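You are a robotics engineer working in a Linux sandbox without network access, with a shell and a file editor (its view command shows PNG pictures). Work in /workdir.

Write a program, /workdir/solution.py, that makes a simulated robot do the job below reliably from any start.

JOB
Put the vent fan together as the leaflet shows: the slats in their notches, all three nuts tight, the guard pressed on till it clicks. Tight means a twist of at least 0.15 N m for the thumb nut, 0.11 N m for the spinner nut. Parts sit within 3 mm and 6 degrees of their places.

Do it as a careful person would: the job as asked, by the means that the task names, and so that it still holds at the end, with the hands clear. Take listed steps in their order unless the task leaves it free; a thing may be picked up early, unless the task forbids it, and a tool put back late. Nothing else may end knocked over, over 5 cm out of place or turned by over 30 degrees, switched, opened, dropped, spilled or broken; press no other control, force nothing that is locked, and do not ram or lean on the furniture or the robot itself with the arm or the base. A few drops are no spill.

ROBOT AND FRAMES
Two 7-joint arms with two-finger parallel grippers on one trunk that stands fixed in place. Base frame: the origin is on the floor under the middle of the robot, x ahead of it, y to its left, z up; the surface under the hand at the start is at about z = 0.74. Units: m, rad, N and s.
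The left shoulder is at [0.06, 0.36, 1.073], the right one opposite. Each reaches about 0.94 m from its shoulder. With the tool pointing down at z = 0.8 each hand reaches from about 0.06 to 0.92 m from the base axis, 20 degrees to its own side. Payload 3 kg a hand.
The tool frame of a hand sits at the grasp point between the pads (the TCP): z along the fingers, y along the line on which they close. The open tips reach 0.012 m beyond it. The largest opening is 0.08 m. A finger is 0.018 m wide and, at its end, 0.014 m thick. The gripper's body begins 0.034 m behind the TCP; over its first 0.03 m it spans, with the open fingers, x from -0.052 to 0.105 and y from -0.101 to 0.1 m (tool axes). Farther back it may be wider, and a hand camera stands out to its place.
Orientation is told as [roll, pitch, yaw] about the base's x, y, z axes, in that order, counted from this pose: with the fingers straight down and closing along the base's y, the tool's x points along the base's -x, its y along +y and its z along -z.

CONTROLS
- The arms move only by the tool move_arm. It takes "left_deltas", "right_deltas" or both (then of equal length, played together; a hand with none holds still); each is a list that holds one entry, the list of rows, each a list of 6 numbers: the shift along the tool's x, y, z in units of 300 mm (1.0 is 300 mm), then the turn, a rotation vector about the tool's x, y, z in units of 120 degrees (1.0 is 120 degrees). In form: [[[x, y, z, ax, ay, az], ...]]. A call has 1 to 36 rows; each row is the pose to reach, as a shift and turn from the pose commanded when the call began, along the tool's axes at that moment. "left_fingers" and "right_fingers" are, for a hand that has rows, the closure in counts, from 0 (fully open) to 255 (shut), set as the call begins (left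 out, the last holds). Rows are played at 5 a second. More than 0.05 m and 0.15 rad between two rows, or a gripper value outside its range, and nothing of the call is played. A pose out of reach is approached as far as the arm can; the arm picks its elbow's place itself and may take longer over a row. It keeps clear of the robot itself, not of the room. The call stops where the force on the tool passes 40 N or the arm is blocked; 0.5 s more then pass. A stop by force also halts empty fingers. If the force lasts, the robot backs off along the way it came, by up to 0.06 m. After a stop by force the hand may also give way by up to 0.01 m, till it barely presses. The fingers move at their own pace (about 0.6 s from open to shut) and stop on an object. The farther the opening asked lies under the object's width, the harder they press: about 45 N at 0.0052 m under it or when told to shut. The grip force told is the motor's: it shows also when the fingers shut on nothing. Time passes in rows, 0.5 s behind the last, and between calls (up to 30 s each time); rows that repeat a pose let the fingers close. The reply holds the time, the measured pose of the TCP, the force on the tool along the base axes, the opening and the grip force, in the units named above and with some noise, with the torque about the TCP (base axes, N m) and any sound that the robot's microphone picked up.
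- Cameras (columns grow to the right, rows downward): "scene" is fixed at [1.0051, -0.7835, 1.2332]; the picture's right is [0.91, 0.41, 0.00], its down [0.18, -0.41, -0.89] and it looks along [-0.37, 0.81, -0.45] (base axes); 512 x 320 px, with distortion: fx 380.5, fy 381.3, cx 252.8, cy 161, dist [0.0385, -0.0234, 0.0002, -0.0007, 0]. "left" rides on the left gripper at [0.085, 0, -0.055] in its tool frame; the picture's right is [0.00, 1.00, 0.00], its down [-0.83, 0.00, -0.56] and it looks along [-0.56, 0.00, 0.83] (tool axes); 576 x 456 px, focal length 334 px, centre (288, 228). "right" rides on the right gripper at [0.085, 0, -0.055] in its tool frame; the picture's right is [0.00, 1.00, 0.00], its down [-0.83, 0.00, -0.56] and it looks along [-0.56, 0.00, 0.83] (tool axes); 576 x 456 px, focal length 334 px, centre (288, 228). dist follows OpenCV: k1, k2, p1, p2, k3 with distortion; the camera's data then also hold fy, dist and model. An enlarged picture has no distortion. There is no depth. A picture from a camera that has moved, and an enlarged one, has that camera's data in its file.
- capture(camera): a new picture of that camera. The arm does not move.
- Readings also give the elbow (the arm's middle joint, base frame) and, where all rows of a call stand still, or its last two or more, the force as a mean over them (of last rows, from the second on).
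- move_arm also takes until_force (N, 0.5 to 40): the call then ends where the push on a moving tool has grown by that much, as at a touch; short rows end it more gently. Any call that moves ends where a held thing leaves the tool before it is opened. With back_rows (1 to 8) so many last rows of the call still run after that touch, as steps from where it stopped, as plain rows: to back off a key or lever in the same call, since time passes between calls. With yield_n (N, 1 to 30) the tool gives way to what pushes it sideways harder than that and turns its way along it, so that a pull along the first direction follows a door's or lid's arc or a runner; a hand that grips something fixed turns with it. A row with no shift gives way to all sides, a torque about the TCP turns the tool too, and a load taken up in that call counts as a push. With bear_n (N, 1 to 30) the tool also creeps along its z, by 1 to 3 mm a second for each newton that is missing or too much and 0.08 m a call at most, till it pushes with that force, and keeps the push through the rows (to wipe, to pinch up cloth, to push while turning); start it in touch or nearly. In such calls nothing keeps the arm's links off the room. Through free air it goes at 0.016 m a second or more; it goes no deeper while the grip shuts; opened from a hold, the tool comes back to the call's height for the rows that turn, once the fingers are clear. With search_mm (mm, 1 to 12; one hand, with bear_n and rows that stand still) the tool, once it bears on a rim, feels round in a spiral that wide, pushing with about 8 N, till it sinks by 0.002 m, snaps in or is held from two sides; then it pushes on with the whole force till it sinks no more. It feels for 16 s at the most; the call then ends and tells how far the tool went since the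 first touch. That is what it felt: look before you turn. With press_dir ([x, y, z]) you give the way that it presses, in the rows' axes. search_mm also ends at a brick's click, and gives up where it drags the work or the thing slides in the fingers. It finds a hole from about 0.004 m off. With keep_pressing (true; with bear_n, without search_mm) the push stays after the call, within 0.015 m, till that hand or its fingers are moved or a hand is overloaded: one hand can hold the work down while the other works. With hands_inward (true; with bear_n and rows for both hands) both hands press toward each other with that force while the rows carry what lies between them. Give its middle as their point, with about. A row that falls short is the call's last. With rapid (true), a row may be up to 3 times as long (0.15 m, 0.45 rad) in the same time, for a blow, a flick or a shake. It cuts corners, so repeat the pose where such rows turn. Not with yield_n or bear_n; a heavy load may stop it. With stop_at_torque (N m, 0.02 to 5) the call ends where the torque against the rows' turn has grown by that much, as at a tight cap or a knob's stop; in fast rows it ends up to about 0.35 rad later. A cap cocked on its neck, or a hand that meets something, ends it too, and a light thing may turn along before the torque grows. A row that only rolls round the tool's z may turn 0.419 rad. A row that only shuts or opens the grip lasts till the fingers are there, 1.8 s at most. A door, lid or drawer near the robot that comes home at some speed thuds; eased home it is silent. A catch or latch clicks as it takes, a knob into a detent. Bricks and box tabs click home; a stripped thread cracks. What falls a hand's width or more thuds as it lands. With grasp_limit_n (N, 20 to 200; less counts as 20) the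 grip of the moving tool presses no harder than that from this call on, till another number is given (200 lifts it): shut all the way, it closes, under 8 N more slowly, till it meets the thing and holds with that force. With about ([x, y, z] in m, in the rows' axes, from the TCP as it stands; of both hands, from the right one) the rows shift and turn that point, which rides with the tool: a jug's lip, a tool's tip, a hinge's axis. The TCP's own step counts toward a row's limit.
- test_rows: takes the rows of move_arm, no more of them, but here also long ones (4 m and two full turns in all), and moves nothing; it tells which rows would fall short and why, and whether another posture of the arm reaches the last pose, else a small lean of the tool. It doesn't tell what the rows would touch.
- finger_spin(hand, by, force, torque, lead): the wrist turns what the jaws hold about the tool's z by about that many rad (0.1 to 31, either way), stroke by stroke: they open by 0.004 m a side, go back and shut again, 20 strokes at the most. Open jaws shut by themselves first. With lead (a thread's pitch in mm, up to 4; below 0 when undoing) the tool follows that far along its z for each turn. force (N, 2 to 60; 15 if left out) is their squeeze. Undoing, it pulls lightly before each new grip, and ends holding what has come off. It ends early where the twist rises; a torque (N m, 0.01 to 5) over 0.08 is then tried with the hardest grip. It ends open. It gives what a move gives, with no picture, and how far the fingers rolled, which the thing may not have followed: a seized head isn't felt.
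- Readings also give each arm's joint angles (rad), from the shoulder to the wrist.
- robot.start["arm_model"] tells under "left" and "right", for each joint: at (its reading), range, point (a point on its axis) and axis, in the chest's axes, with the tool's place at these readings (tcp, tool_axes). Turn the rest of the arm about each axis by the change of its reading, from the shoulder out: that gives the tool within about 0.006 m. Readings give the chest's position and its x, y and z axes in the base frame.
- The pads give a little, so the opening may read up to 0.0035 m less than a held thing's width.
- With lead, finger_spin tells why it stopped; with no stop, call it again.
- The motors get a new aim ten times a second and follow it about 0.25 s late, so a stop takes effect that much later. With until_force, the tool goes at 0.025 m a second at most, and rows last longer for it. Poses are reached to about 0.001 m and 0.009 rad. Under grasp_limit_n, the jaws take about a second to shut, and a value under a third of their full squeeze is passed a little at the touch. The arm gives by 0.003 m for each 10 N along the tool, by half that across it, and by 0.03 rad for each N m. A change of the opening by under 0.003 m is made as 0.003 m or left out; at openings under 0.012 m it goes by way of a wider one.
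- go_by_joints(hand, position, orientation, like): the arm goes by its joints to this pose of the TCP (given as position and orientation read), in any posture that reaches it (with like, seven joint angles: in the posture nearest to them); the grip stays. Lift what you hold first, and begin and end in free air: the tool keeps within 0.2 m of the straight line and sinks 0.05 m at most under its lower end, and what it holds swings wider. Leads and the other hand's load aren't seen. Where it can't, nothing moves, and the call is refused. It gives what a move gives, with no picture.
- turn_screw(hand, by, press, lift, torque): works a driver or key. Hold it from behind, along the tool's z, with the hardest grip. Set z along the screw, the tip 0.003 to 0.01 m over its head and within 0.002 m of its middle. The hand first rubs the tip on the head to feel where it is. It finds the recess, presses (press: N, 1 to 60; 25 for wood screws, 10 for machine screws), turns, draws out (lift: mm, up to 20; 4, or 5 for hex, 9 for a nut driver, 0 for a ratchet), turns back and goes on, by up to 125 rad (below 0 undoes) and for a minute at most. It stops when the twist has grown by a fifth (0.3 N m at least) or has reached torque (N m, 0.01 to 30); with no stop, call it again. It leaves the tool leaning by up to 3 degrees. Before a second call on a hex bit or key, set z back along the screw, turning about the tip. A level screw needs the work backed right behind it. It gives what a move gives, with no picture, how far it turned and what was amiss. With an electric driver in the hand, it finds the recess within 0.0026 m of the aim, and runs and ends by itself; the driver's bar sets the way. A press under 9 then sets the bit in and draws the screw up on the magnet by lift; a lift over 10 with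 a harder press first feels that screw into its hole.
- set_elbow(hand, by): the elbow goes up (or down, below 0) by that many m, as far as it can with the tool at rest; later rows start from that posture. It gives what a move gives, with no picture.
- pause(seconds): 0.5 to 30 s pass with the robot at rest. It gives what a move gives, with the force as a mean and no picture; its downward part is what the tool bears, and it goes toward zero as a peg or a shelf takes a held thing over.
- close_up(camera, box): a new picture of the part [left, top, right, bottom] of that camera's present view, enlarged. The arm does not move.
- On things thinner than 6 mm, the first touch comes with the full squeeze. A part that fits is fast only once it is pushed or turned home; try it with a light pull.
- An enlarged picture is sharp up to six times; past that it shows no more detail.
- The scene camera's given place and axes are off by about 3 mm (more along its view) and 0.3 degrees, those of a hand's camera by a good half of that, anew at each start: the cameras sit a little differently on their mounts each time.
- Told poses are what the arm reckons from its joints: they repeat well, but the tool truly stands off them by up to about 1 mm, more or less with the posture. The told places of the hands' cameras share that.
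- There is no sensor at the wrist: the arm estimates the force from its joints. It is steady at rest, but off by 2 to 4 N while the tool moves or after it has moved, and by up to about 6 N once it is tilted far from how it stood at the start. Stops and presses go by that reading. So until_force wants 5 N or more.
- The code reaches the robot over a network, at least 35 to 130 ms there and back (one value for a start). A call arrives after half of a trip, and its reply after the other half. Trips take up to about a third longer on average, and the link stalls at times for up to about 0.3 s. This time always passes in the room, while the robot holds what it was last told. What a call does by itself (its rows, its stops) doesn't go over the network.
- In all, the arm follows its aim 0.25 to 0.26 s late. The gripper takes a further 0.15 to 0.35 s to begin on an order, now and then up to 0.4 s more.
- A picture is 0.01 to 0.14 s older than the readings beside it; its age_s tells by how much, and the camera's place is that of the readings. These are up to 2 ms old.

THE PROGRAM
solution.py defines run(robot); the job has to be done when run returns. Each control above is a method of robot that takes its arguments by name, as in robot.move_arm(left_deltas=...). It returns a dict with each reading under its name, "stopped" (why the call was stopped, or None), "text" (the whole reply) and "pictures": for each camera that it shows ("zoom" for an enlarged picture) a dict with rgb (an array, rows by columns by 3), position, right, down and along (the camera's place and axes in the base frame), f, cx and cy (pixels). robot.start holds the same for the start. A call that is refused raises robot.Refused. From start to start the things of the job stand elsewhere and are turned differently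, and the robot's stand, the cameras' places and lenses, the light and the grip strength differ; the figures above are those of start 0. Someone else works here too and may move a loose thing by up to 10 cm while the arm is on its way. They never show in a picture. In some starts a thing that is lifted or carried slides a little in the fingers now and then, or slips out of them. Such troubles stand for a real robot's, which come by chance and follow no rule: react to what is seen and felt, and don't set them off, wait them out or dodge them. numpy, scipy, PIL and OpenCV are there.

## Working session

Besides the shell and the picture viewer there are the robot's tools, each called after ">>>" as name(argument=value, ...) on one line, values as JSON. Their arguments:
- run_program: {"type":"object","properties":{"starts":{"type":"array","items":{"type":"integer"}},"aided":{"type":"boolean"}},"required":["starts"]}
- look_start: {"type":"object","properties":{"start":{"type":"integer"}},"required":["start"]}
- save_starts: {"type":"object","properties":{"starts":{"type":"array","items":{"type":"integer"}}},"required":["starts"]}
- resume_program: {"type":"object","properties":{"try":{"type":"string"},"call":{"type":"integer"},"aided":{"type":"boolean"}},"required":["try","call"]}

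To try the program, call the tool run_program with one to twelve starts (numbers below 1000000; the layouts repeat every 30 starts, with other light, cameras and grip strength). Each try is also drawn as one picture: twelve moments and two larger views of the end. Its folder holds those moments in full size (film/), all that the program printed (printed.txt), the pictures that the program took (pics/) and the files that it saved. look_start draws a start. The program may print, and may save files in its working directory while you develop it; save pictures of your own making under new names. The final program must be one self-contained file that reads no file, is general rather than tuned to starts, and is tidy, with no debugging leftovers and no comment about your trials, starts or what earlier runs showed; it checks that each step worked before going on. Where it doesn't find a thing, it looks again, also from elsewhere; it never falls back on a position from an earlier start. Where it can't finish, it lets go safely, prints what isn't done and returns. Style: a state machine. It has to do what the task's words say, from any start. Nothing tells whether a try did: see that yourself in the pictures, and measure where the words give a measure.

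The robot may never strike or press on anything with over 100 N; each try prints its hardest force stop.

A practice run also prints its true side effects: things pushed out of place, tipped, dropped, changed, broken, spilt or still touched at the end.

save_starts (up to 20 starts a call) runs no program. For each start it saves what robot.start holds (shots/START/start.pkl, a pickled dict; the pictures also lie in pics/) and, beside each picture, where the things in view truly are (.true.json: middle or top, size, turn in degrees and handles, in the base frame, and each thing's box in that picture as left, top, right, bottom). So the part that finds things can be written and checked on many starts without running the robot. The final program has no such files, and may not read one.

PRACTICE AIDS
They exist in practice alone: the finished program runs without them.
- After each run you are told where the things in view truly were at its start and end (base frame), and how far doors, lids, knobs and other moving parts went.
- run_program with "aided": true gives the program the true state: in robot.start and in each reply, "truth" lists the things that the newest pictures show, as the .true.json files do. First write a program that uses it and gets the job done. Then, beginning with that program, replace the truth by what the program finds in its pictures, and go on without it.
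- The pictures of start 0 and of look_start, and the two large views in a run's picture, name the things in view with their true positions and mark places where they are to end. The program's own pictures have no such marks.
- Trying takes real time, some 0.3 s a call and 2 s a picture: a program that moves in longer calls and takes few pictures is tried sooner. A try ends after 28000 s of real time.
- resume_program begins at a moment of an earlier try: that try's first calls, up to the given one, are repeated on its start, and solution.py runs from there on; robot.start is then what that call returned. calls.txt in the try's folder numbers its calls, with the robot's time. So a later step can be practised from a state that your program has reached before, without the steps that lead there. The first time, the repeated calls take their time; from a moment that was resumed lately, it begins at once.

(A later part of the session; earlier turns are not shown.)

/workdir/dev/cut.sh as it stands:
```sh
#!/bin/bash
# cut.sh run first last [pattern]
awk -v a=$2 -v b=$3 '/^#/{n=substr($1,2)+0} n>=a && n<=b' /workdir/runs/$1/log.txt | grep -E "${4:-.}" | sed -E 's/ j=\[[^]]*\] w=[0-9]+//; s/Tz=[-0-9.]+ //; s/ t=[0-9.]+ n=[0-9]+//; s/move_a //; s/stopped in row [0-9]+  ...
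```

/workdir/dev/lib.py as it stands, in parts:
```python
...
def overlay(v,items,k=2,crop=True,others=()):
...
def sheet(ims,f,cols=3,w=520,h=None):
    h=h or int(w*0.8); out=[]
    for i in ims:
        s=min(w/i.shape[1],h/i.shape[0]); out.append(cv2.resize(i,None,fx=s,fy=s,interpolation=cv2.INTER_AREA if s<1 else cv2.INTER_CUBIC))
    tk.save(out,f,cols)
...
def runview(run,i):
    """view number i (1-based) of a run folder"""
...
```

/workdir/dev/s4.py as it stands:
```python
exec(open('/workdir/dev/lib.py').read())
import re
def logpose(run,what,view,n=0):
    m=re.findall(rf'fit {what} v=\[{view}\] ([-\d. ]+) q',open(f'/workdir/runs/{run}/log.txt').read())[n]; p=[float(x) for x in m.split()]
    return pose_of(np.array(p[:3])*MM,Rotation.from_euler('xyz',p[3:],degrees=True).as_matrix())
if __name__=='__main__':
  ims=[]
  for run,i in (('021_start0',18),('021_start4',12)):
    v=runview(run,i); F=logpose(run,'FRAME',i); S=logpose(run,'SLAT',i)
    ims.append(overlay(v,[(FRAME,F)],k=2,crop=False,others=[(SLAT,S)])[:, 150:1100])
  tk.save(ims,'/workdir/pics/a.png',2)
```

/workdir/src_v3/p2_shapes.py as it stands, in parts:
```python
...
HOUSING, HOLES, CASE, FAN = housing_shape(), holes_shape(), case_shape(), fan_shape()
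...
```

```bash
cd /workdir && grep -n -E ">>>|^== " runs/030_start41/log.txt | head -50; grep -n -B14 -m1 "work isn't" runs/030_start41/log.txt | cut -c1-200 | sed -E 's/ j=\[[^]]*\] w=[0-9]+//'
```

```text
15:== survey
56:== slats
61:== slide_frame
73:== slats
122:== slats
170:== slats
218:== slats
266:== slats
274:== housing
317:== thumb_nut
367:== block
759:== thumb_nut
763:== slide_case
768:>>> thumb_nut: the work isn't where it was
769:== recover
771:== thumb_nut
776:== slide_case
806:== thumb_nut
858:== block
1581:>>> thumb_nut: the thumb nut isn't down
1582:== recover
1583:== thumb_nut
1588:== slide_case
1615:== thumb_nut
1634:== block
1641:>>> thumb_nut: the left fingers met something at the frame's corner
1642:== recover
1646:== thumb_nut
1663:== block
1669:>>> thumb_nut: the left fingers met something at the frame's corner
1670:== recover
1676:== thumb_nut
1691:== block
1699:>>> thumb_nut: the left fingers met something at the frame's corner
1700:== recover
1705:== thumb_nut
1720:== block
1726:>>> thumb_nut: the left fingers met something at the frame's corner
1727:== recover
1732:== thumb_nut
1753:== block
1762:>>> thumb_nut: the left fingers met something at the frame's corner
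1763:== recover
1768:== thumb_nut
1783:== block
1788:>>> thumb_nut: the left fingers met something at the frame's corner
1789:== recover
1795:== thumb_nut
1811:== block
1820:>>> thumb_nut: the left fingers met something at the frame's corner
754-#344 move_a R t=476.6 n=4  p=[610.2, 4.4, 979.1] o=[0.1, 0.0, 0.0] F=[0.7, -0.2, -0.1] Tz=0.11 op=31.7 g=0.1 
755-#345 PIC 54 {'camera': 'right'}
756-   fit NUT v=[54] 657.6 -88.9 761.0 -0.0 0.0 -46.9 q=0.95 moved=[0.3 0.  1.7]
757-   fit NUT v=[54] 657.5 -88.9 761.1 -0.0 0.0 -46.9 q=0.95 moved=[ 0.3  0.1 -1.1]
758-   fit NUT v=[54] 657.5 -88.9 761.2 -0.0 0.0 -46.9 q=0.94 moved=[ 0.2  0.1 -4. ]
759-== thumb_nut
760-#346 move_a R t=477.7 n=2  p=[610.4, 4.4, 979.0] o=[0.1, 0.0, 0.0] F=[0.6, -0.1, 0.0] Tz=0.12 op=31.7 g=0.1 
761-#347 PIC 55 {'camera': 'right'}
762-   fit CASE v=[55] 660.5 4.4 738.9 0.0 -0.0 -46.8 q=0.88 moved=[ 0.2  0.1 -0.4]
763-== slide_case
764-#348 move_a R t=482.7 n=21 {'right_fingers': 96} p=[656.2, 4.6, 898.0] o=[0.3, 0.1, 148.4] F=[0.5, -0.7, 0.4] Tz=0.03 op=49.9 g=0.0 
765-#349 move_a R t=484.1 n=4 {'right_fingers': 96} p=[660.8, 4.0, 855.4] o=[0.1, -0.2, 163.2] F=[-0.1, -1.4, -0.5] Tz=-0.04 op=49.9 g=0.1 
766-#350 PIC 56 {'camera': 'right'}
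767-   fit CASE v=[56] 659.7 4.8 740.6 0.0 -0.0 -46.4 q=0.50 moved=[-0.8  0.5  1.7]
768:>>> thumb_nut: the work isn't where it was
```

```bash
cd /workdir && grep -n -i -E "40 N|passes|stopped" runs/030_start36/log.txt | grep -v "as much as was asked" | cut -c1-420
```

```text
1271:#586 move_a L t=842.7 n=10 {'until_force': 7} p=[550.9, -88.7, 824.0] o=[0.1, -0.2, 0.2] F=[-0.2, 0.6, -1.4] Tz=0.11 j=[0.536, 0.695, 0.227] w=1132 op=31.0 g=28.9 ['stopped in row 10 (left hand): the force on the tool passed its limit at 40 N (the readings are from after the stop); the commanded pose is now the measured one']
```

```bash
cd /workdir && dev/cut.sh 030_start41 375 412 | cut -c1-170; grep twist runs/030_start41/log.txt | awk '{printf "%s:%s ",$2,$3}'
```

```text
#375 PIC 63 {'camera': 'right'}
 fit NUT v=[63] 775.3 -331.6 744.2 0.2 0.2 -0.1 q=0.93 moved=[-0. 0.2 -0. ]
#376 R p=[652.9, -86.2, 800.2] o=[0.1, -0.1, 59.5] F=[0.1, -0.1, 0.3] op=22.1 g=30.8 
 TRUTH thumb nut [0.653, -0.085, 0.789] 60.0 0 [0.78, 0.797]
#377 PIC 64 {'camera': 'right'}
 fit NUT v=[64] 653.3 -85.3 780.2 0.5 0.3 -30.5 q=0.91 moved=[ 0.2 0.4 -0.2]
 fit NUT v=[64] 653.5 -84.8 777.5 -1.4 0.5 -30.5 q=0.37 moved=[0.4 0.9 0.1]
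 fit NUT v=[64] 653.5 -85.2 774.4 0.3 0.4 -30.5 q=0.37 moved=[0.3 0.5 0. ]
 fit NUT v=[64] 652.5 -86.8 771.4 2.3 0.2 -30.5 q=0.44 moved=[-0.7 -1.1 -0. ]
#378 R p=[653.5, -86.1, 800.3] o=[0.0, -0.1, 119.2] F=[1.0, -0.5, -0.2] op=22.1 g=30.8 
 TRUTH thumb nut [0.653, -0.085, 0.789] 119.0 0 [0.78, 0.797]
#379 PIC 65 {'camera': 'right'}
 fit NUT v=[65] 653.0 -85.3 780.4 0.7 0.3 29.2 q=0.93 moved=[-0.2 0.3 -0.1]
 fit NUT v=[65] 652.8 -84.9 777.6 -1.4 0.0 29.2 q=0.41 moved=[-0.5 0.7 0.1]
 fit NUT v=[65] 653.0 -85.7 774.5 -0.0 -0.1 29.2 q=0.34 moved=[-0.2 -0.1 0. ]
 fit NUT v=[65] 653.8 -86.8 771.4 2.2 0.4 29.2 q=0.44 moved=[ 0.5 -1.2 -0. ]
 fit CASE v=[64, 65] 653.4 8.0 740.0 -0.0 0.0 134.4 q=0.99 moved=[-0.8 0.3 -0.7]
 fit BARE_STUD v=[64, 65] 652.8 -86.4 760.0 -0.0 0.0 134.4 q=0.79 moved=[ 0.3 -1.1 0. ]
#380 R p=[653.4, -86.8, 793.3] o=[0.0, -0.1, 119.2] F=[-0.1, -0.5, -0.1] op=22.1 g=31.2 
 TRUTH thumb nut [0.653, -0.086, 0.782] 119.0 0 [0.773, 0.79]
#381 R UF p=[653.5, -86.7, 785.9] o=[0.0, 0.0, 119.2] F=[1.0, 0.6, 1.1] op=22.1 g=30.8 ["touch
 TRUTH louvre frame [0.653, 0.007, 0.755] -135.0 0 [0.74, 0.77]
 TRUTH louvre slat [0.625, 0.037, 0.751] -135.0 0 [0.746, 0.755]
 TRUTH louvre slat [0.644, 0.017, 0.751] -135.0 0 [0.746, 0.755]
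 TRUTH louvre slat [0.664, -0.003, 0.751] -135.0 0 [0.746, 0.755]
 TRUTH louvre slat [0.684, -0.022, 0.751] -135.0 0 [0.746, 0.755]
 TRUTH motor housing [0.654, 0.008, 0.792] -135.0 0 [0.756, 0.828]
 TRUTH thumb nut [0.653, -0.086, 0.774] 119.0 0 [0.766, 0.783]
 TRUTH thumb nut [0.653, 0.101, 0.768] -78.0 0 [0.76, 0.777]
== block
#382 L {'left_fingers': 169} p=[654.9, 139.9, 798.6] o=[0.0, 0.0, -90.6] F=[1.2, 0.1, 0.0] op=26.9 g=0.0 
 TRUTH louvre slat [0.644, 0.017, 0.751] -136.0 0 [0.746, 0.755]
 TRUTH louvre slat [0.684, -0.022, 0.751] -136.0 0 [0.746, 0.755]
 TRUTH motor housing [0.654, 0.007, 0.792] -135.0 0 [0.756, 0.828]
 TRUTH thumb nut [0.653, 0.101, 0.768] -79.0 0 [0.76, 0.777]
#383 L p=[654.6, 119.8, 780.2] o=[-0.1, 0.1, -90.6] F=[0.9, 0.1, -0.8] op=26.9 g=0.1 
#384 L UF p=[655.3, 119.6, 759.0] o=[0.0, 0.0, -90.6] F=[-0.5, -0.8, 0.0] op=26.9 g=0.0 
#385 R p=[653.2, -87.2, 785.7] o=[0.0, -0.1, 59.9] F=[-0.3, 0.4, -0.6] op=22.1 g=31.0 
 TRUTH louvre slat [0.684, -0.023, 0.751] -136.0 0 [0.746, 0.755]
 TRUTH thumb nut [0.653, -0.087, 0.774] 60.0 0 [0.766, 0.783]
 TRUTH thumb nut [0.653, 0.1, 0.768] -79.0 0 [0.76, 0.777]
#386 R {'right_fingers': 156} p=[653.3, -87.2, 785.7] o=[0.0, -0.1, 59.3] F=[0.8, 1.0, -0.2] op=31.2 g=0.2 
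 TRUTH thumb nut [0.653, -0.087, 0.774] 59.0 0 [0.766, 0.783]
#387 R p=[653.0, -87.0, 785.2] o=[0.0, -0.1, 119.7] F=[1.3, -0.3, -0.9] op=31.2 g=0.1 
#388 R {'right_fingers': 255} p=[653.0, -86.9, 785.3] o=[0.0, -0.1, 119.1] F=[1.0, 0.2, 0.8] op=22.1 g=31.1 
 twist 60 -0.10
#389 R p=[653.0, -87.4, 785.2] o=[-0.1, -0.2, 59.0] F=[0.1, -2.2, 0.0] op=22.1 g=30.7 
 TRUTH louvre frame [0.653, 0.006, 0.755] -135.0 0 [0.74, 0.77]
 TRUTH louvre slat [0.625, 0.036, 0.751] -135.0 0 [0.746, 0.756]
 TRUTH louvre slat [0.644, 0.016, 0.751] -136.0 0 [0.746, 0.756]
 TRUTH louvre slat [0.664, -0.004, 0.751] -136.0 0 [0.746, 0.756]
 TRUTH louvre slat [0.683, -0.024, 0.751] -136.0 0 [0.746, 0.756]
 TRUTH thumb nut [0.653, -0.087, 0.774] -1.0 0 [0.766, 0.783]
#390 R {'right_fingers': 156} p=[652.9, -87.3, 785.2] o=[-0.1, -0.2, 59.5] F=[-0.2, -0.8, -0.3] op=31.2 g=0.1 
 TRUTH louvre slat [0.625, 0.036, 0.751] -135.0 0 [0.746, 0.755]
 TRUTH louvre slat [0.664, -0.003, 0.751] -136.0 0 [0.746, 0.755]
 TRUTH louvre slat [0.683, -0.024, 0.751] -136.0 0 [0.746, 0.755]
 TRUTH thumb nut [0.653, -0.087, 0.774] 0.0 0 [0.766, 0.783]
#391 R p=[652.6, -86.3, 785.4] o=[0.0, 0.3, 119.9] F=[0.0, 0.0, -0.3] op=31.2 g=0.0 
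#392 R {'right_fingers': 255} p=[653.1, -86.8, 785.2] o=[0.0, 0.3, 119.2] F=[0.3, -0.1, -0.7] op=22.1 g=30.7 
 twist 60 -0.13
#393 R p=[653.3, -87.1, 785.1] o=[0.0, -0.2, 59.2] F=[0.4, 0.1, 0.1] op=22.1 g=31.2 
 TRUTH thumb nut [0.653, -0.087, 0.774] -60.0 0 [0.765, 0.782]
#394 R {'right_fingers': 156} p=[653.3, -87.1, 785.1] o=[0.0, -0.2, 59.3] F=[0.3, 0.5, -0.3] op=31.2 g=0.1 
#395 R p=[653.1, -86.7, 785.0] o=[0.0, 0.3, 119.6] F=[-0.3, -0.4, -0.3] op=31.2 g=0.0 
#396 R {'right_fingers': 255} p=[653.3, -87.1, 784.9] o=[0.0, 0.2, 119.4] F=[0.5, -0.3, 0.9] op=22.1 g=31.1 
 TRUTH louvre slat [0.684, -0.024, 0.751] -136.0 0 [0.746, 0.755]
 twist 60 -0.02
#397 R p=[653.3, -87.2, 784.8] o=[0.0, 0.1, 58.9] F=[-0.8, -0.7, 1.0] op=22.1 g=31.7 
 TRUTH thumb nut [0.653, -0.087, 0.774] -121.0 0 [0.765, 0.782]
#398 R {'right_fingers': 156} p=[653.3, -87.2, 784.8] o=[0.0, 0.1, 59.5] F=[-0.6, 0.0, 0.9] op=31.2 g=0.0 
 TRUTH thumb nut [0.653, -0.087, 0.774] -120.0 0 [0.765, 0.782]
#399 R p=[652.7, -86.7, 784.8] o=[0.1, 0.2, 119.7] F=[-0.3, -0.8, 0.2] op=31.2 g=0.0 
#400 R {'right_fingers': 255} p=[652.6, -86.7, 784.7] o=[0.1, 0.2, 119.6] F=[0.7, -0.3, -1.2] op=22.1 g=31.2 
 twist 60 -0.03
#401 R p=[653.4, -86.9, 784.5] o=[0.1, 0.1, 59.2] F=[0.8, -1.7, -0.9] op=22.1 g=30.7 
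 TRUTH louvre slat [0.625, 0.036, 0.751] -136.0 0 [0.746, 0.755]
 TRUTH louvre slat [0.644, 0.016, 0.751] -136.0 0 [0.746, 0.755]
 TRUTH louvre slat [0.664, -0.004, 0.751] -136.0 0 [0.746, 0.755]
 TRUTH thumb nut [0.653, -0.087, 0.774] 179.0 0 [0.765, 0.782]
 TRUTH thumb nut [0.654, 0.1, 0.768] -79.0 0 [0.76, 0.777]
#402 R {'right_fingers': 156} p=[653.4, -86.9, 784.6] o=[0.0, 0.1, 59.1] F=[1.1, -0.9, -0.9] op=31.2 g=0.0 
#403 R p=[653.1, -87.1, 784.8] o=[0.1, 0.0, 119.6] F=[0.8, 0.1, 0.4] op=31.2 g=0.2 
#404 R {'right_fingers': 255} p=[653.0, -87.2, 784.8] o=[0.1, 0.0, 119.4] F=[0.2, -0.9, 0.8] op=22.1 g=31.1 
 TRUTH louvre slat [0.664, -0.004, 0.751] -135.0 0 [0.746, 0.755]
 TRUTH motor housing [0.655, 0.007, 0.792] -135.0 0 [0.756, 0.828]
 twist 60 0.02
#405 R p=[653.1, -87.0, 784.7] o=[0.0, -0.1, 59.3] F=[1.5, -2.8, -0.7] op=22.1 g=30.6 
 TRUTH louvre slat [0.625, 0.037, 0.751] -136.0 0 [0.746, 0.755]
 TRUTH thumb nut [0.653, -0.087, 0.773] 119.0 0 [0.765, 0.782]
#406 R {'right_fingers': 156} p=[653.1, -86.9, 784.7] o=[0.0, -0.1, 59.3] F=[0.3, -1.0, -0.9] op=31.2 g=0.2 
 TRUTH louvre frame [0.653, 0.008, 0.755] -135.0 0 [0.74, 0.77]
 TRUTH louvre slat [0.625, 0.038, 0.751] -136.0 0 [0.746, 0.755]
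 TRUTH louvre slat [0.644, 0.018, 0.751] -136.0 0 [0.746, 0.755]
 TRUTH louvre slat [0.683, -0.023, 0.751] -136.0 0 [0.746, 0.755]
 TRUTH thumb nut [0.652, -0.086, 0.773] 119.0 0 [0.765, 0.782]
 TRUTH thumb nut [0.654, 0.101, 0.768] -79.0 0 [0.76, 0.777]
#407 R p=[652.9, -86.7, 784.2] o=[0.0, 0.0, 119.7] F=[0.2, 0.0, -0.4] op=31.2 g=0.0 
#408 R {'right_fingers': 255} p=[652.7, -86.5, 784.4] o=[0.0, -0.1, 119.4] F=[-0.3, -0.6, 0.7] op=22.1 g=31.4 
 twist 60 0.05
#409 R p=[653.7, -87.1, 784.3] o=[0.0, -0.2, 58.9] F=[0.3, -2.3, -0.6] op=22.1 g=31.3 
 TRUTH louvre frame [0.654, 0.007, 0.755] -135.0 0 [0.74, 0.77]
 TRUTH louvre slat [0.645, 0.017, 0.751] -135.0 0 [0.746, 0.755]
 TRUTH louvre slat [0.665, -0.003, 0.751] -135.0 0 [0.746, 0.755]
 TRUTH thumb nut [0.654, -0.086, 0.773] 58.0 0 [0.765, 0.782]
 TRUTH thumb nut [0.654, 0.1, 0.768] -78.0 0 [0.76, 0.777]
#410 R {'right_fingers': 156} p=[653.5, -86.7, 784.3] o=[0.0, -0.3, 59.1] F=[-0.1, -1.3, -0.9] op=31.2 g=0.1 
 TRUTH thumb nut [0.654, -0.086, 0.773] 59.0 0 [0.765, 0.782]
#411 R p=[653.3, -87.0, 784.5] o=[0.0, 0.2, 119.5] F=[0.5, -1.0, -0.3] op=31.2 g=0.1 
#412 R {'right_fingers': 255} p=[653.2, -86.9, 784.7] o=[0.0, 0.1, 119.3] F=[-0.1, -1.1, -0.6] op=22.1 g=30.9 
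 TRUTH louvre slat [0.645, 0.017, 0.751] -136.0 0 [0.746, 0.755]
 TRUTH thumb nut [0.653, -0.087, 0.773] 58.0 0 [0.765, 0.782]
 twist 60 -0.04
60:-0.02 60:0.03 60:0.03 60:0.00 60:-0.02 60:0.07 60:-0.02 60:-0.01 60:-0.01 60:0.01 60:-0.06 60:-0.03 60:-0.06 60:-0.01 60:-0.01 60:-0.01 60:0.02 60:-0.02 60:0.08 60:0.00 60:0.02 60:-0.02 60:0.03 60:-0.02 60:-0.01 60:-0.02 60:-0.02 60:-0.02 60:0.04 60:-0.03 60:-0.02 60:-0.02 60:0.07 60:-0.01 60:0.02 8:-0.03 8:-0.02 8:-0.02 8:-0.02 8:-0.03 8:-0.01 8:0.04 8:0.16 8:0.22 8:0.34 60:-0.10 60:-0.13 60:-0.02 60:-0.03 60:0.02 60:0.05 60:-0.04 60:0.03 60:0.03 60:-0.06 60:0.04 60:-0.05 60:-0.02 60:0.05 60:0.01 60:-0.01 60:-0.01 60:-0.02 60:-0.01 60:-0.05 60:0.02 60:0.01 60:0.01 60:0.00 60:-0.01 60:-0.03 60:0.04 60:-0.02 60:0.00 60:-0.02 60:-0.06 60:-0.03 60:0.07 60:-0.03 60:-0.03 8:-0.06 8:-0.01 8:0.02 8:-0.03 8:0.03 8:0.02 8:0.08 8:0.04 8:0.34 8:0.15 8:0.26 8:0.19 8:0.29 8:0.12 60:0.04 8:0.13 8:0.15 60:0.38 8:0.19 8:0.19 60:0.25 8:0.15 8:0.13 60:0.27 8:0.15 8:0.15 60:0.24 8:0.14 8:0.16 60:0.15 8:0.12 8:0.17 60:0.21 8:0.21 8:0.20 60:0.37 8:0.19 8:0.18 60:0.32 8:0.15 8:0.26 60:0.22 
```

```bash
cd /workdir && sed -n 1565,1642p runs/030_start41/log.txt | sed -E 's/ j=\[[^]]*\] w=[0-9]+//; s/ t=[0-9.]+ n=[0-9]+//; s/move_a //' | cut -c1-150; dev/cut.sh 030_start36 583 592 | cut -c1-200
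```

```text
   fit CASE v=[66] 655.8 7.7 739.9 -0.0 -0.0 133.4 q=0.35 moved=[ 2.4 -0.3 -0. ]
   find CASE v=66
#699 R  p=[603.2, 7.9, 1049.5] o=[0.0, 0.0, -0.1] F=[-0.2, -1.4, -0.1] Tz=-0.14 op=32.2 g=0.0 
#700 PIC 67 {'camera': 'right'}
   fit CASE v=[67] 654.7 7.6 741.7 0.0 -0.0 133.9 q=0.32 moved=[ 1.3 -0.4  1.8]
   find CASE v=67
#701 R  p=[663.9, -72.2, 1049.0] o=[0.0, 0.1, -0.1] F=[0.8, -0.4, -0.1] Tz=0.03 op=32.2 g=0.1 
#702 PIC 68 {'camera': 'right'}
   fit CASE v=[68] 654.7 7.3 740.7 0.0 0.0 134.2 q=0.29 moved=[ 1.3 -0.7  0.7]
   find CASE v=68 [659.9 5.9 739.9 -0.0 0.0 37.8 q=0.69]
   fit CASE v=[68] 660.0 6.2 739.0 -0.0 0.0 38.6 q=0.68 moved=[ 0.2  0.3 -0.9]
#703 R  p=[609.9, 6.5, 979.0] o=[-0.1, 0.0, -0.1] F=[0.8, -1.2, 0.2] Tz=-0.08 op=32.2 g=0.0 
#704 PIC 69 {'camera': 'right'}
   fit NUT v=[69] 650.2 -85.7 756.7 0.0 0.0 128.6 q=0.37 moved=[ 0.5  0.9 -2.3]
   fit NUT v=[69] 650.7 -85.9 766.4 0.0 -0.0 128.6 q=0.87 moved=[1.1 0.6 4.5]
   fit NUT v=[69] 650.7 -85.9 766.6 0.0 -0.0 128.6 q=0.81 moved=[1.  0.7 1.7]
>>> thumb_nut: the thumb nut isn't down
== recover
== thumb_nut
#705 R  p=[610.1, 6.2, 979.2] o=[0.0, 0.0, -0.1] F=[0.7, -1.2, 0.3] Tz=-0.09 op=32.2 g=0.0 
#706 PIC 70 {'camera': 'right'}
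   fit CASE v=[70] 660.2 5.7 739.3 0.0 0.0 128.6 q=0.73 moved=[ 0.1 -0.4  0.3]
   find CASE v=70
== slide_case
#707 R {'right_fingers': 96} p=[659.9, 5.4, 855.6] o=[-0.2, 0.0, 83.6] F=[1.3, -0.6, -0.8] Tz=0.04 op=50.2 g=0.2 
#708 PIC 71 {'camera': 'right'}
   fit CASE v=[71] 659.2 6.5 740.0 0.0 0.0 130.1 q=0.77 moved=[-1.   0.7  0.7]
#709 R  p=[659.7, 6.6, 852.3] o=[-0.2, 0.0, 84.9] F=[0.5, 0.1, -1.2] Tz=-0.01 op=50.2 g=0.0 
#710 R {'until_force': 7} p=[659.2, 6.8, 797.1] o=[-0.2, 0.0, 84.9] F=[0.3, -1.4, 0.5] Tz=0.06 op=50.2 g=0.0 
#711 R {'right_fingers': 255} p=[658.9, 6.9, 796.8] o=[-0.3, 0.0, 84.9] F=[-1.3, -1.1, 2.7] Tz=0.15 op=41.5 g=31.3 
      TRUTH louvre frame [0.657, 0.007, 0.755] -138.0 0 [0.74, 0.77]
      TRUTH thumb nut [0.653, -0.087, 0.768] 84.0 0 [0.76, 0.777]
#712 R  p=[654.3, 8.6, 796.5] o=[-0.2, 0.0, 89.7] F=[1.5, -0.9, 0.1] Tz=0.0 op=41.5 g=30.8 
      TRUTH louvre frame [0.653, 0.008, 0.755] -133.0 0 [0.74, 0.77]
      TRUTH louvre slat [0.622, 0.036, 0.751] -133.0 0 [0.746, 0.755]
      TRUTH louvre slat [0.642, 0.017, 0.751] -133.0 0 [0.746, 0.755]
      TRUTH louvre slat [0.664, -0.002, 0.751] -133.0 0 [0.746, 0.756]
      TRUTH louvre slat [0.684, -0.021, 0.751] -133.0 0 [0.746, 0.756]
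      TRUTH motor housing [0.654, 0.009, 0.792] -133.0 0 [0.756, 0.828]
      TRUTH thumb nut [0.657, -0.085, 0.768] 89.0 0 [0.76, 0.777]
      TRUTH thumb nut [0.649, 0.102, 0.768] -76.0 0 [0.76, 0.777]
#713 R {'right_fingers': 96} p=[654.3, 8.7, 796.5] o=[-0.2, 0.0, 90.3] F=[0.3, -0.5, -0.4] Tz=0.06 op=49.7 g=0.1 
      TRUTH louvre frame [0.653, 0.009, 0.755] -132.0 0 [0.74, 0.77]
      TRUTH louvre slat [0.621, 0.036, 0.751] -132.0 0 [0.746, 0.755]
      TRUTH louvre slat [0.642, 0.017, 0.751] -132.0 0 [0.746, 0.755]
      TRUTH louvre slat [0.663, -0.002, 0.751] -132.0 0 [0.746, 0.755]
      TRUTH louvre slat [0.684, -0.02, 0.751] -132.0 0 [0.746, 0.755]
      TRUTH motor housing [0.654, 0.009, 0.792] -132.0 0 [0.756, 0.828]
      TRUTH thumb nut [0.657, -0.085, 0.768] 90.0 0 [0.76, 0.777]
      TRUTH thumb nut [0.648, 0.102, 0.768] -75.0 0 [0.76, 0.777]
== thumb_nut
#714 R  p=[604.3, 8.7, 979.1] o=[0.1, 0.3, 0.1] F=[-0.6, -1.9, -0.2] Tz=0.0 op=49.7 g=0.1 
#715 PIC 72 {'camera': 'right'}
   fit CASE v=[72] 655.1 7.8 739.2 -0.0 0.0 134.5 q=0.73 moved=[ 0.5 -0.8 -0.1]
   find CASE v=72
   fit NUT v=[72] 655.2 -84.9 764.2 0.0 -0.0 134.5 q=0.78 moved=[1.  0.6 5.1]
   fit NUT v=[72] 655.2 -84.8 764.6 0.0 -0.0 134.5 q=0.91 moved=[1.  0.7 2.4]
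   fit NUT v=[72] 655.1 -84.8 764.7 0.0 -0.0 134.5 q=0.92 moved=[ 0.9  0.8 -0.4]
#716 R {'right_fingers': 147} p=[654.0, -86.2, 809.6] o=[-0.1, -0.1, 119.4] F=[1.2, -1.4, -1.1] Tz=0.11 op=33.6 g=0.0 
#717 R {'until_force': 7} p=[654.3, -85.6, 785.2] o=[-0.1, -0.1, 119.4] F=[0.1, -1.6, -0.5] Tz=0.14 op=33.6 g=0.0 
#718 R {'right_fingers': 255} p=[654.2, -85.6, 785.3] o=[-0.1, -0.1, 119.4] F=[0.7, -0.4, -0.3] Tz=0.04 op=21.6 g=31.3 
      TRUTH louvre frame [0.651, 0.008, 0.755] -133.0 0 [0.74, 0.77]
      TRUTH louvre slat [0.621, 0.035, 0.751] -133.0 0 [0.746, 0.755]
      TRUTH louvre slat [0.641, 0.016, 0.751] -133.0 0 [0.746, 0.755]
      TRUTH louvre slat [0.662, -0.003, 0.751] -133.0 0 [0.746, 0.755]
      TRUTH louvre slat [0.683, -0.022, 0.751] -133.0 0 [0.746, 0.755]
      TRUTH motor housing [0.653, 0.008, 0.792] -133.0 0 [0.756, 0.828]
      TRUTH thumb nut [0.654, -0.086, 0.768] 89.0 0 [0.76, 0.777]
      TRUTH thumb nut [0.648, 0.101, 0.768] -76.0 0 [0.76, 0.777]
== block
#719 L {'left_fingers': 169} p=[656.4, 140.0, 797.8] o=[0.0, 0.1, -90.2] F=[0.0, -0.8, -1.7] Tz=-0.1 op=26.9 g=0.1 
      TRUTH louvre frame [0.652, 0.007, 0.755] -133.0 0 [0.74, 0.77]
      TRUTH thumb nut [0.649, 0.101, 0.768] -76.0 0 [0.76, 0.777]
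#720 L  p=[656.2, 119.7, 780.5] o=[-0.1, 0.1, -90.7] F=[1.4, 0.1, -0.5] Tz=-0.08 op=26.9 g=0.1 
      TRUTH louvre frame [0.652, 0.008, 0.755] -133.0 0 [0.74, 0.77]
#721 L {'until_force': 7} p=[656.7, 119.6, 768.2] o=[-0.1, 0.1, -90.7] F=[0.2, 0.2, -1.0] Tz=-0.06 op=26.9 g=0.0 ["stopped in row 6 (left hand): the f
>>> thumb_nut: the left fingers met something at the frame's corner
== recover
#583 L p=[551.4, -89.2, 864.7] o=[0.1, -0.2, 0.2] F=[-1.3, 1.8, 0.2] op=31.0 g=29.1 
 TRUTH fan wheel [0.552, -0.089, 0.848] 60.0 0 [0.836, 0.859]
#584 PIC 66 {'camera': 'left'}
 fit WHEEL v=[66] 551.6 -89.1 837.5 -0.1 0.4 -29.8 q=0.94 moved=[ 0.5 0.1 -0.1]
 fit WHEEL v=[66] 550.4 -89.1 834.6 0.1 -0.4 -29.8 q=0.24 moved=[-0.7 0. -0.1]
 fit WHEEL v=[66] 550.5 -89.2 831.6 0.4 -0.2 -29.8 q=0.26 moved=[-0.6 -0.1 -0. ]
 fit WHEEL v=[66] 550.8 -89.1 828.7 0.9 -0.9 -29.8 q=0.38 moved=[-0.3 0.1 0. ]
 fit HOUSING v=[66] 550.8 -88.7 756.3 0.0 0.0 133.7 q=0.87 moved=[-0.6 0.4 0.6]
#585 L p=[551.4, -88.8, 859.5] o=[0.1, -0.2, 0.2] F=[-1.0, 0.4, -0.7] op=31.0 g=29.7 
 TRUTH fan wheel [0.552, -0.089, 0.842] 60.0 0 [0.831, 0.854]
#586 L UF p=[550.9, -88.7, 824.0] o=[0.1, -0.2, 0.2] F=[-0.2, 0.6, -1.4] op=31.0 g=28.9 ['the force on the tool passed its limit at 40 N (the readings are from after the stop)
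 TRUTH fan wheel [0.551, -0.089, 0.807] 60.0 0 [0.796, 0.818]
#587 L p=[551.0, -88.6, 824.3] o=[0.1, -0.2, 0.2] F=[-0.3, 0.7, -1.4] op=31.0 g=28.7 
#588 L {'left_fingers': 134} p=[551.0, -88.6, 824.3] o=[0.1, -0.2, 0.2] F=[-0.3, 0.7, -1.0] op=37.8 g=0.1 
== wheel
#589 L p=[500.5, -89.0, 980.0] o=[0.0, -0.3, 0.2] F=[-2.5, 1.7, 0.1] op=37.8 g=0.0 
#590 PIC 67 {'camera': 'left'}
 fit CASE v=[67] 551.5 -88.8 740.2 0.0 -0.0 133.8 q=0.87 moved=[0.1 0.3 0.5]
 fit WHEEL v=[67] 551.9 -88.4 796.2 -0.0 0.0 133.8 q=0.95 moved=[0.4 0.3 0. ]
== spinner
#591 L p=[447.6, 419.6, 1029.8] o=[0.0, -0.2, 0.1] F=[-0.2, 1.0, -0.6] op=37.8 g=0.1 
#592 R p=[500.1, -88.7, 978.2] o=[-0.1, -0.2, 0.2] F=[-3.3, -0.6, -2.4] op=31.7 g=0.1 
```

```bash
cd /workdir && grep -n -E "fit (CASE|PADS)|TRUTH louvre frame" runs/030_start41/log.txt | awk '/fit/{print; n=0} /TRUTH/{if(n++<1)print}' | sed -n 30,75p | cut -c1-130; cat > dev/t1.py <<'E'
exec(open('/workdir/dev/s4.py').read().split("if __name__")[0])
ims=[]
for i in (55,56,66,69,70,72):
    v=runview('030_start41',i)
    try: T=logpose('030_start41','CASE',i)
    except Exception: pass
    ims.append(overlay(v,[(CASE,T)],k=2,crop=False))
sheet(ims,'/workdir/pics/a.png',3,620)
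E
python dev/t1.py
```

```text
51:   fit PADS v=[3] 460.6 -219.8 1050.4 -0.1 0.0 0.0 q=1.00 moved=[-3.1  0.9  2.6]
52:   fit PADS v=[3] 460.6 -219.8 1050.4 -0.1 0.0 0.0 q=1.00 moved=[-5.1  0.9  5.5]
68:      TRUTH louvre frame [0.691, 0.045, 0.755] 95.0 0 [0.74, 0.77]
315:   fit CASE v=[42] 657.2 6.5 739.8 -0.0 0.0 -44.8 q=0.96 moved=[-0.1 -0.3  0.6]
320:   fit CASE v=[43] 657.1 6.3 739.7 -0.0 0.0 -44.8 q=0.96 moved=[-0.1 -0.5  0.4]
356:   fit CASE v=[48, 49] 657.0 7.2 739.4 -0.0 0.0 -44.9 q=0.97 moved=[-0.1  0.9 -0.3]
361:      TRUTH louvre frame [0.657, 0.007, 0.755] 46.0 0 [0.74, 0.77]
738:   fit CASE v=[50] 658.0 7.2 739.2 -0.0 0.0 -46.6 q=0.48 moved=[ 1.  -0.  -0.1]
742:   fit CASE v=[51] 658.1 7.0 738.7 -0.0 0.0 -46.6 q=0.53 moved=[ 1.1 -0.3 -0.6]
746:   fit CASE v=[52] 657.6 7.8 739.3 -0.0 0.0 -46.5 q=0.42 moved=[ 0.6  0.5 -0.1]
748:   fit CASE v=[52] 663.4 6.6 739.4 -0.0 -0.0 43.4 q=0.53 moved=[ 0.1  0.1 -0.5]
751:   fit CASE v=[53] 657.8 7.6 739.3 -0.0 0.0 -46.6 q=0.46 moved=[ 0.8  0.3 -0.1]
753:   fit CASE v=[53] 660.3 4.3 739.2 -0.0 -0.0 43.1 q=0.87 moved=[ 0.1  0.  -0.7]
762:   fit CASE v=[55] 660.5 4.4 738.9 0.0 -0.0 -46.8 q=0.88 moved=[ 0.2  0.1 -0.4]
767:   fit CASE v=[56] 659.7 4.8 740.6 0.0 -0.0 -46.4 q=0.50 moved=[-0.8  0.5  1.7]
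775:   fit CASE v=[57] 660.3 4.3 738.9 0.0 -0.0 -46.8 q=0.88 moved=[-0.2 -0.1  0. ]
780:   fit CASE v=[58] 659.3 4.9 740.4 0.0 -0.0 -46.0 q=0.67 moved=[-1.   0.6  1.5]
789:      TRUTH louvre frame [0.655, 0.008, 0.755] -52.0 0 [0.74, 0.77]
809:   fit CASE v=[59] 654.2 7.7 740.6 0.0 -0.0 134.3 q=0.71 moved=[ 0.3 -0.6  1.7]
845:   fit CASE v=[64, 65] 653.4 8.0 740.0 -0.0 0.0 134.4 q=0.99 moved=[-0.8  0.3 -0.7]
850:      TRUTH louvre frame [0.653, 0.007, 0.755] -135.0 0 [0.74, 0.77]
1565:   fit CASE v=[66] 655.8 7.7 739.9 -0.0 -0.0 133.4 q=0.35 moved=[ 2.4 -0.3 -0. ]
1569:   fit CASE v=[67] 654.7 7.6 741.7 0.0 -0.0 133.9 q=0.32 moved=[ 1.3 -0.4  1.8]
1573:   fit CASE v=[68] 654.7 7.3 740.7 0.0 0.0 134.2 q=0.29 moved=[ 1.3 -0.7  0.7]
1575:   fit CASE v=[68] 660.0 6.2 739.0 -0.0 0.0 38.6 q=0.68 moved=[ 0.2  0.3 -0.9]
1586:   fit CASE v=[70] 660.2 5.7 739.3 0.0 0.0 128.6 q=0.73 moved=[ 0.1 -0.4  0.3]
1591:   fit CASE v=[71] 659.2 6.5 740.0 0.0 0.0 130.1 q=0.77 moved=[-1.   0.7  0.7]
1595:      TRUTH louvre frame [0.657, 0.007, 0.755] -138.0 0 [0.74, 0.77]
1618:   fit CASE v=[72] 655.1 7.8 739.2 -0.0 0.0 134.5 q=0.73 moved=[ 0.5 -0.8 -0.1]
1626:      TRUTH louvre frame [0.651, 0.008, 0.755] -133.0 0 [0.74, 0.77]
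1650:   fit CASE v=[73] 654.0 6.8 739.6 0.0 -0.0 135.2 q=0.72 moved=[-1.1 -1.   0.4]
1652:   fit CASE v=[73] 653.3 6.6 740.4 0.0 0.0 46.5 q=0.67 moved=[-0.2 -0.   0.3]
1666:      TRUTH louvre frame [0.652, 0.007, 0.755] -134.0 0 [0.74, 0.77]
1680:   fit CASE v=[74] 653.3 6.3 740.0 0.0 -0.0 135.8 q=0.77 moved=[-0.6 -0.5  0.5]
1696:      TRUTH louvre frame [0.652, 0.008, 0.755] -134.0 0 [0.74, 0.77]
1709:   fit CASE v=[75] 653.2 6.3 740.6 0.0 -0.0 136.1 q=0.68 moved=[-0.1  0.   0.6]
1736:   fit CASE v=[76] 653.8 6.5 740.4 0.0 -0.0 136.3 q=0.67 moved=[ 0.6  0.2 -0.2]
1738:   fit CASE v=[76] 654.6 6.8 739.6 0.0 0.0 43.0 q=0.74 moved=[ 0.2  0.  -0.3]
1745:      TRUTH louvre frame [0.651, 0.007, 0.755] -135.0 0 [0.74, 0.77]
1772:   fit CASE v=[77] 653.2 5.6 739.6 0.0 -0.0 134.1 q=0.75 moved=[-1.4 -1.1  0.1]
1799:   fit CASE v=[78] 652.8 5.7 740.2 0.0 -0.0 134.7 q=0.77 moved=[-0.4  0.1  0.6]
1813:      TRUTH louvre frame [0.652, 0.007, 0.755] -135.0 0 [0.74, 0.77]
```

View /workdir/pics/a.png

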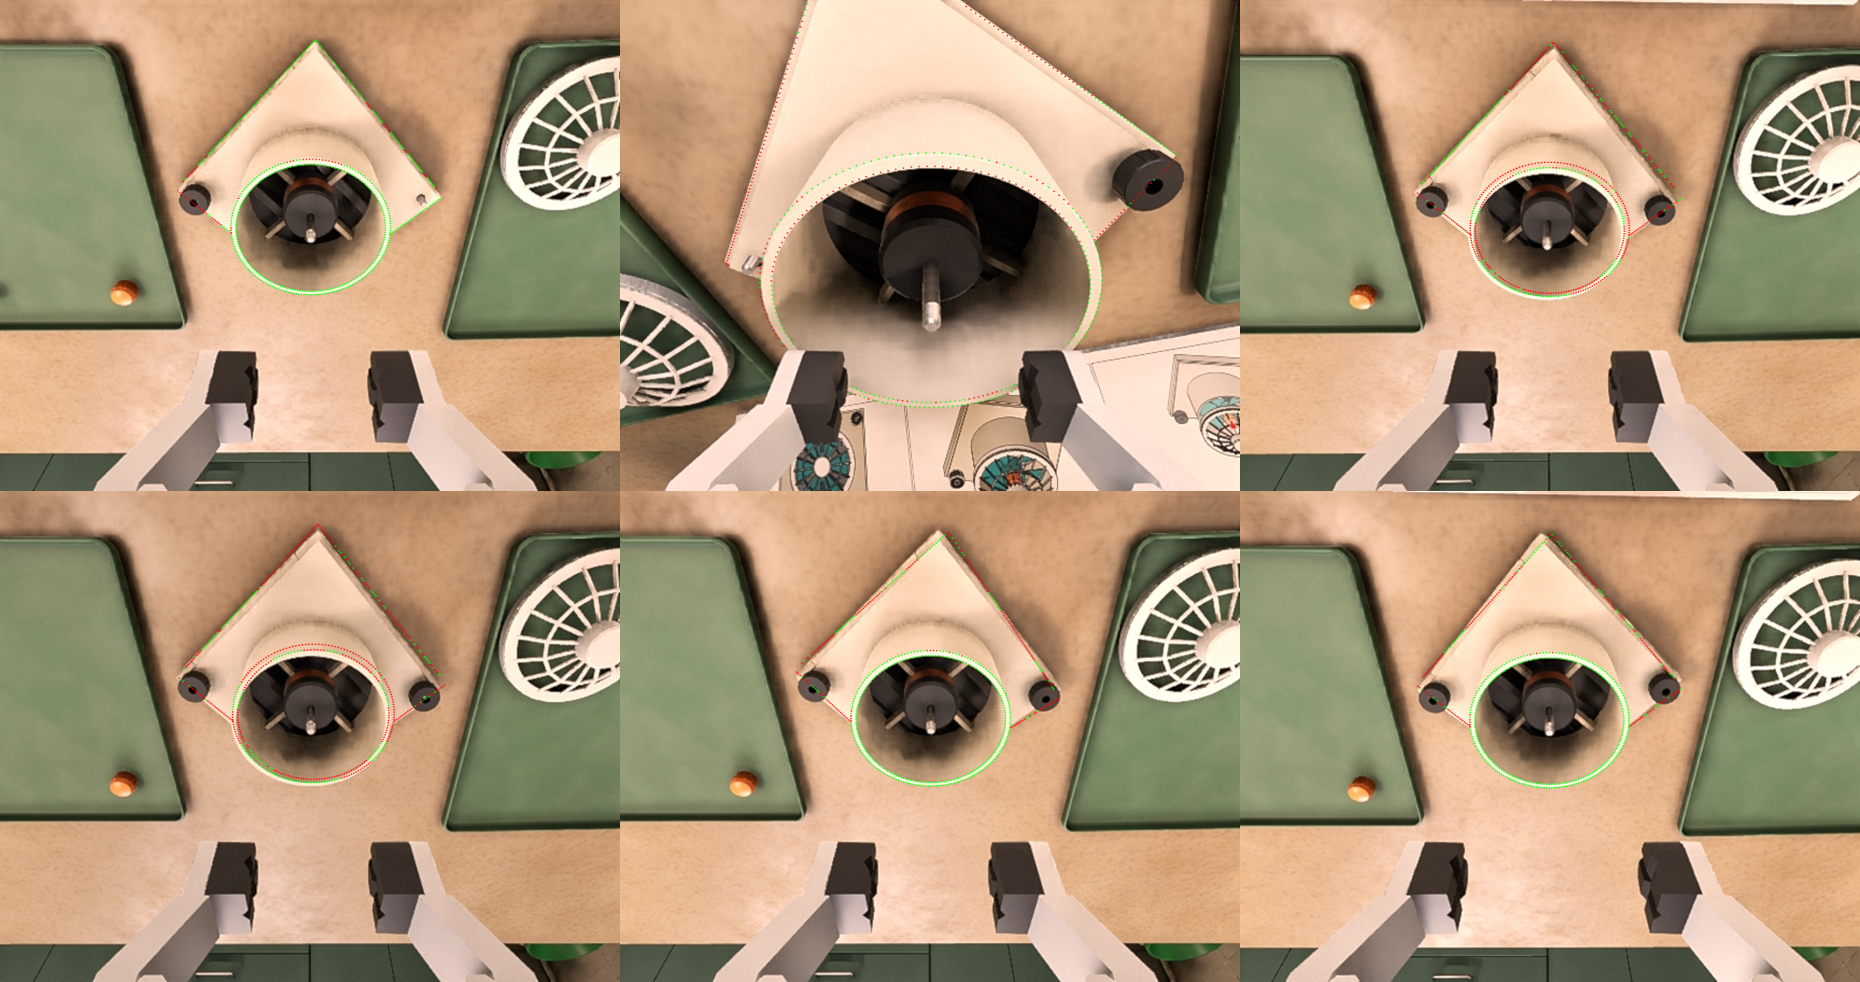

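```bash
cd /workdir && ls runs/030_start35/pics | head -8; n=$(grep -n -m1 ">>>" runs/030_start35/log.txt | cut -d: -f1); sed -n "$((n-9)),$((n+32))p" runs/030_start35/log.txt | sed -E 's/ j=\[[^]]*\] w=[0-9]+//; s/move_a //' | cut -c1-190
```

```text
000_left.json
000_left.png
000_right.json
000_right.png
000_scene.json
000_scene.png
006_left.json
006_left.png
   fit SLAT v=[10] 734.7 251.3 746.0 0.0 -0.0 4.2 q=0.87 moved=[-0.6 -0.3  1.9]
   fit SLAT v=[9, 10] 734.8 251.4 745.9 0.0 -0.0 4.2 q=0.92 moved=[-0.5 -0.2  1.8]
#28 L t=47.0 n=2  p=[735.1, 251.7, 777.2] o=[0.0, -0.1, 4.4] F=[0.5, 0.4, 1.1] Tz=-0.11 op=20.0 g=0.0 
#29 L t=48.4 n=4 {'until_force': 7} p=[735.1, 251.6, 761.8] o=[0.1, -0.1, 4.4] F=[-1.0, -1.4, 2.6] Tz=0.06 op=20.0 g=0.1 
#30 L t=49.6 n=1 {'left_fingers': 255} p=[735.2, 251.6, 761.9] o=[0.1, -0.1, 4.4] F=[-1.5, -1.1, 3.8] Tz=0.05 op=6.8 g=44.3 
#31 PIC 11 {'camera': 'left'}
   fit SLAT v=[11] 734.5 251.6 745.9 0.1 -0.1 4.3 q=0.88 moved=[-0.3  0.   0. ]
#32 L t=53.4 n=21  p=[665.8, 111.2, 807.3] o=[-0.1, 0.3, -87.3] F=[0.1, 1.5, 1.1] Tz=0.02 op=0.0 g=33.2 ['stopped in row 16 (left hand): the held thing left the tool; the commanded pose is n
      TRUTH louvre slat [0.678, 0.128, 0.745] 134.0 180 [0.74, 0.749]
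>>> slats: the left arm was stopped: stopped in row 16 (left hand): the held thing left the tool; the commanded pose is now the measured one
== recover
#33 L t=54.2 n=1 {'left_fingers': 255} p=[665.8, 111.1, 807.2] o=[-0.1, 0.3, -87.3] F=[-0.4, 1.1, 1.4] Tz=0.01 op=0.0 g=32.6 
#34 L t=55.4 n=1 {'left_fingers': 223} p=[665.8, 111.2, 807.2] o=[-0.1, 0.3, -87.3] F=[-0.4, 1.3, 1.4] Tz=0.01 op=10.0 g=0.1 
#35 L t=57.2 n=6  p=[665.3, 111.0, 890.0] o=[-0.1, 0.3, -87.3] F=[-0.7, 0.3, 0.7] Tz=-0.07 op=10.0 g=0.0 
== retrieve
#36 L t=60.4 n=13  p=[615.8, 71.1, 980.6] o=[0.2, 0.1, 0.2] F=[0.9, -1.6, 2.4] Tz=-0.19 op=10.0 g=0.1 
#37 PIC 12 {'camera': 'left'}
#38 L t=61.9 n=4  p=[616.2, 151.4, 979.9] o=[-0.2, -0.1, 0.1] F=[-1.8, -0.9, 0.8] Tz=-0.21 op=10.0 g=0.0 
#39 PIC 13 {'camera': 'left'}
   askew SLAT v=[12, 13] [632.5 0.9 751.1 -0.1 -2.0 -135.8 q=0.76] [658.8 116.6 748.7 47.8 1.4 134.5 q=0.62]
#40 L t=68.2 n=8 {'left_fingers': 191} p=[636.0, 3.8, 882.3] o=[0.0, 2.1, 43.9] F=[0.4, 0.4, -0.4] Tz=-0.1 op=20.0 g=0.0 
#41 PIC 14 {'camera': 'left'}
   fit SLAT v=[14] 633.1 0.4 751.1 -0.1 -2.0 -135.7 q=0.44 moved=[ 0.6 -0.5 -0. ]
>>> retrieve: the slat has moved
== recover
#42 L t=69.3 n=2  p=[635.9, 4.0, 890.3] o=[-0.1, 2.1, 43.9] F=[-0.7, -0.5, 0.7] Tz=-0.08 op=20.0 g=0.0 
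== retrieve
#43 L t=71.3 n=7  p=[582.8, -39.5, 980.3] o=[-0.2, -0.1, 0.0] F=[0.9, -2.1, 1.1] Tz=-0.21 op=20.0 g=0.0 
#44 PIC 15 {'camera': 'left'}
#45 L t=72.8 n=4  p=[582.4, 41.2, 979.9] o=[-0.2, -0.1, 0.1] F=[-0.8, -0.7, 1.4] Tz=-0.08 op=20.0 g=0.1 
#46 PIC 16 {'camera': 'left'}
   askew SLAT v=[15, 16] [631.5 2.0 754.8 -4.5 0.7 -134.4 q=0.74] [641.3 -8.9 747.5 36.5 2.1 44.7 q=0.69]
#47 L t=79.0 n=8 {'left_fingers': 191} p=[632.1, 0.2, 885.4] o=[-0.2, -0.7, 45.8] F=[-2.0, -1.7, 1.9] Tz=0.02 op=20.0 g=0.0 
#48 PIC 17 {'camera': 'left'}
   fit SLAT v=[17] 631.0 2.5 754.8 -4.5 0.7 -135.0 q=0.52 moved=[-0.6  0.4 -0. ]
#49 L t=84.8 n=25 {'until_force': 7} p=[631.4, 1.1, 785.9] o=[-0.1, -0.7, 45.2] F=[1.1, -1.2, 3.2] Tz=0.11 op=20.0 g=0.0 
#50 PIC 18 {'camera': 'left'}
   fit SLAT v=[18] 631.7 2.8 754.3 -6.0 1.9 -134.3 q=0.64 moved=[ 0.7  0.3 -0.5]
   fit SLAT v=[15, 16, 17, 18] 630.7 2.3 756.6 -7.3 0.2 -134.6 q=0.66 moved=[-0.2 -0.1  1.8]
#51 L t=86.0 n=2  p=[631.6, 1.0, 787.7] o=[0.1, -0.2, 45.3] F=[0.0, -1.4, 0.8] Tz=-0.13 op=20.0 g=0.2 
#52 L t=87.6 n=5 {'until_force': 7} p=[631.6, 0.9, 769.1] o=[0.0, -0.2, 45.3] F=[1.0, -0.3, 1.0] Tz=0.18 op=20.0 g=0.2 
#53 L t=88.6 n=1 {'left_fingers': 255} p=[631.6, 0.9, 769.1] o=[0.0, -0.2, 45.3] F=[1.2, -0.7, 0.4] Tz=0.14 op=0.0 g=33.5 
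```

```bash
cd /workdir && cat > dev/t1.py <<'E'
exec(open('/workdir/dev/s4.py').read().split("if __name__")[0])
ims=[runview('030_start35',i).rgb for i in (8,12,13,14)]
sheet(ims,'/workdir/pics/a.png',2,640)
E
python dev/t1.py
```

```text
(no output)
```

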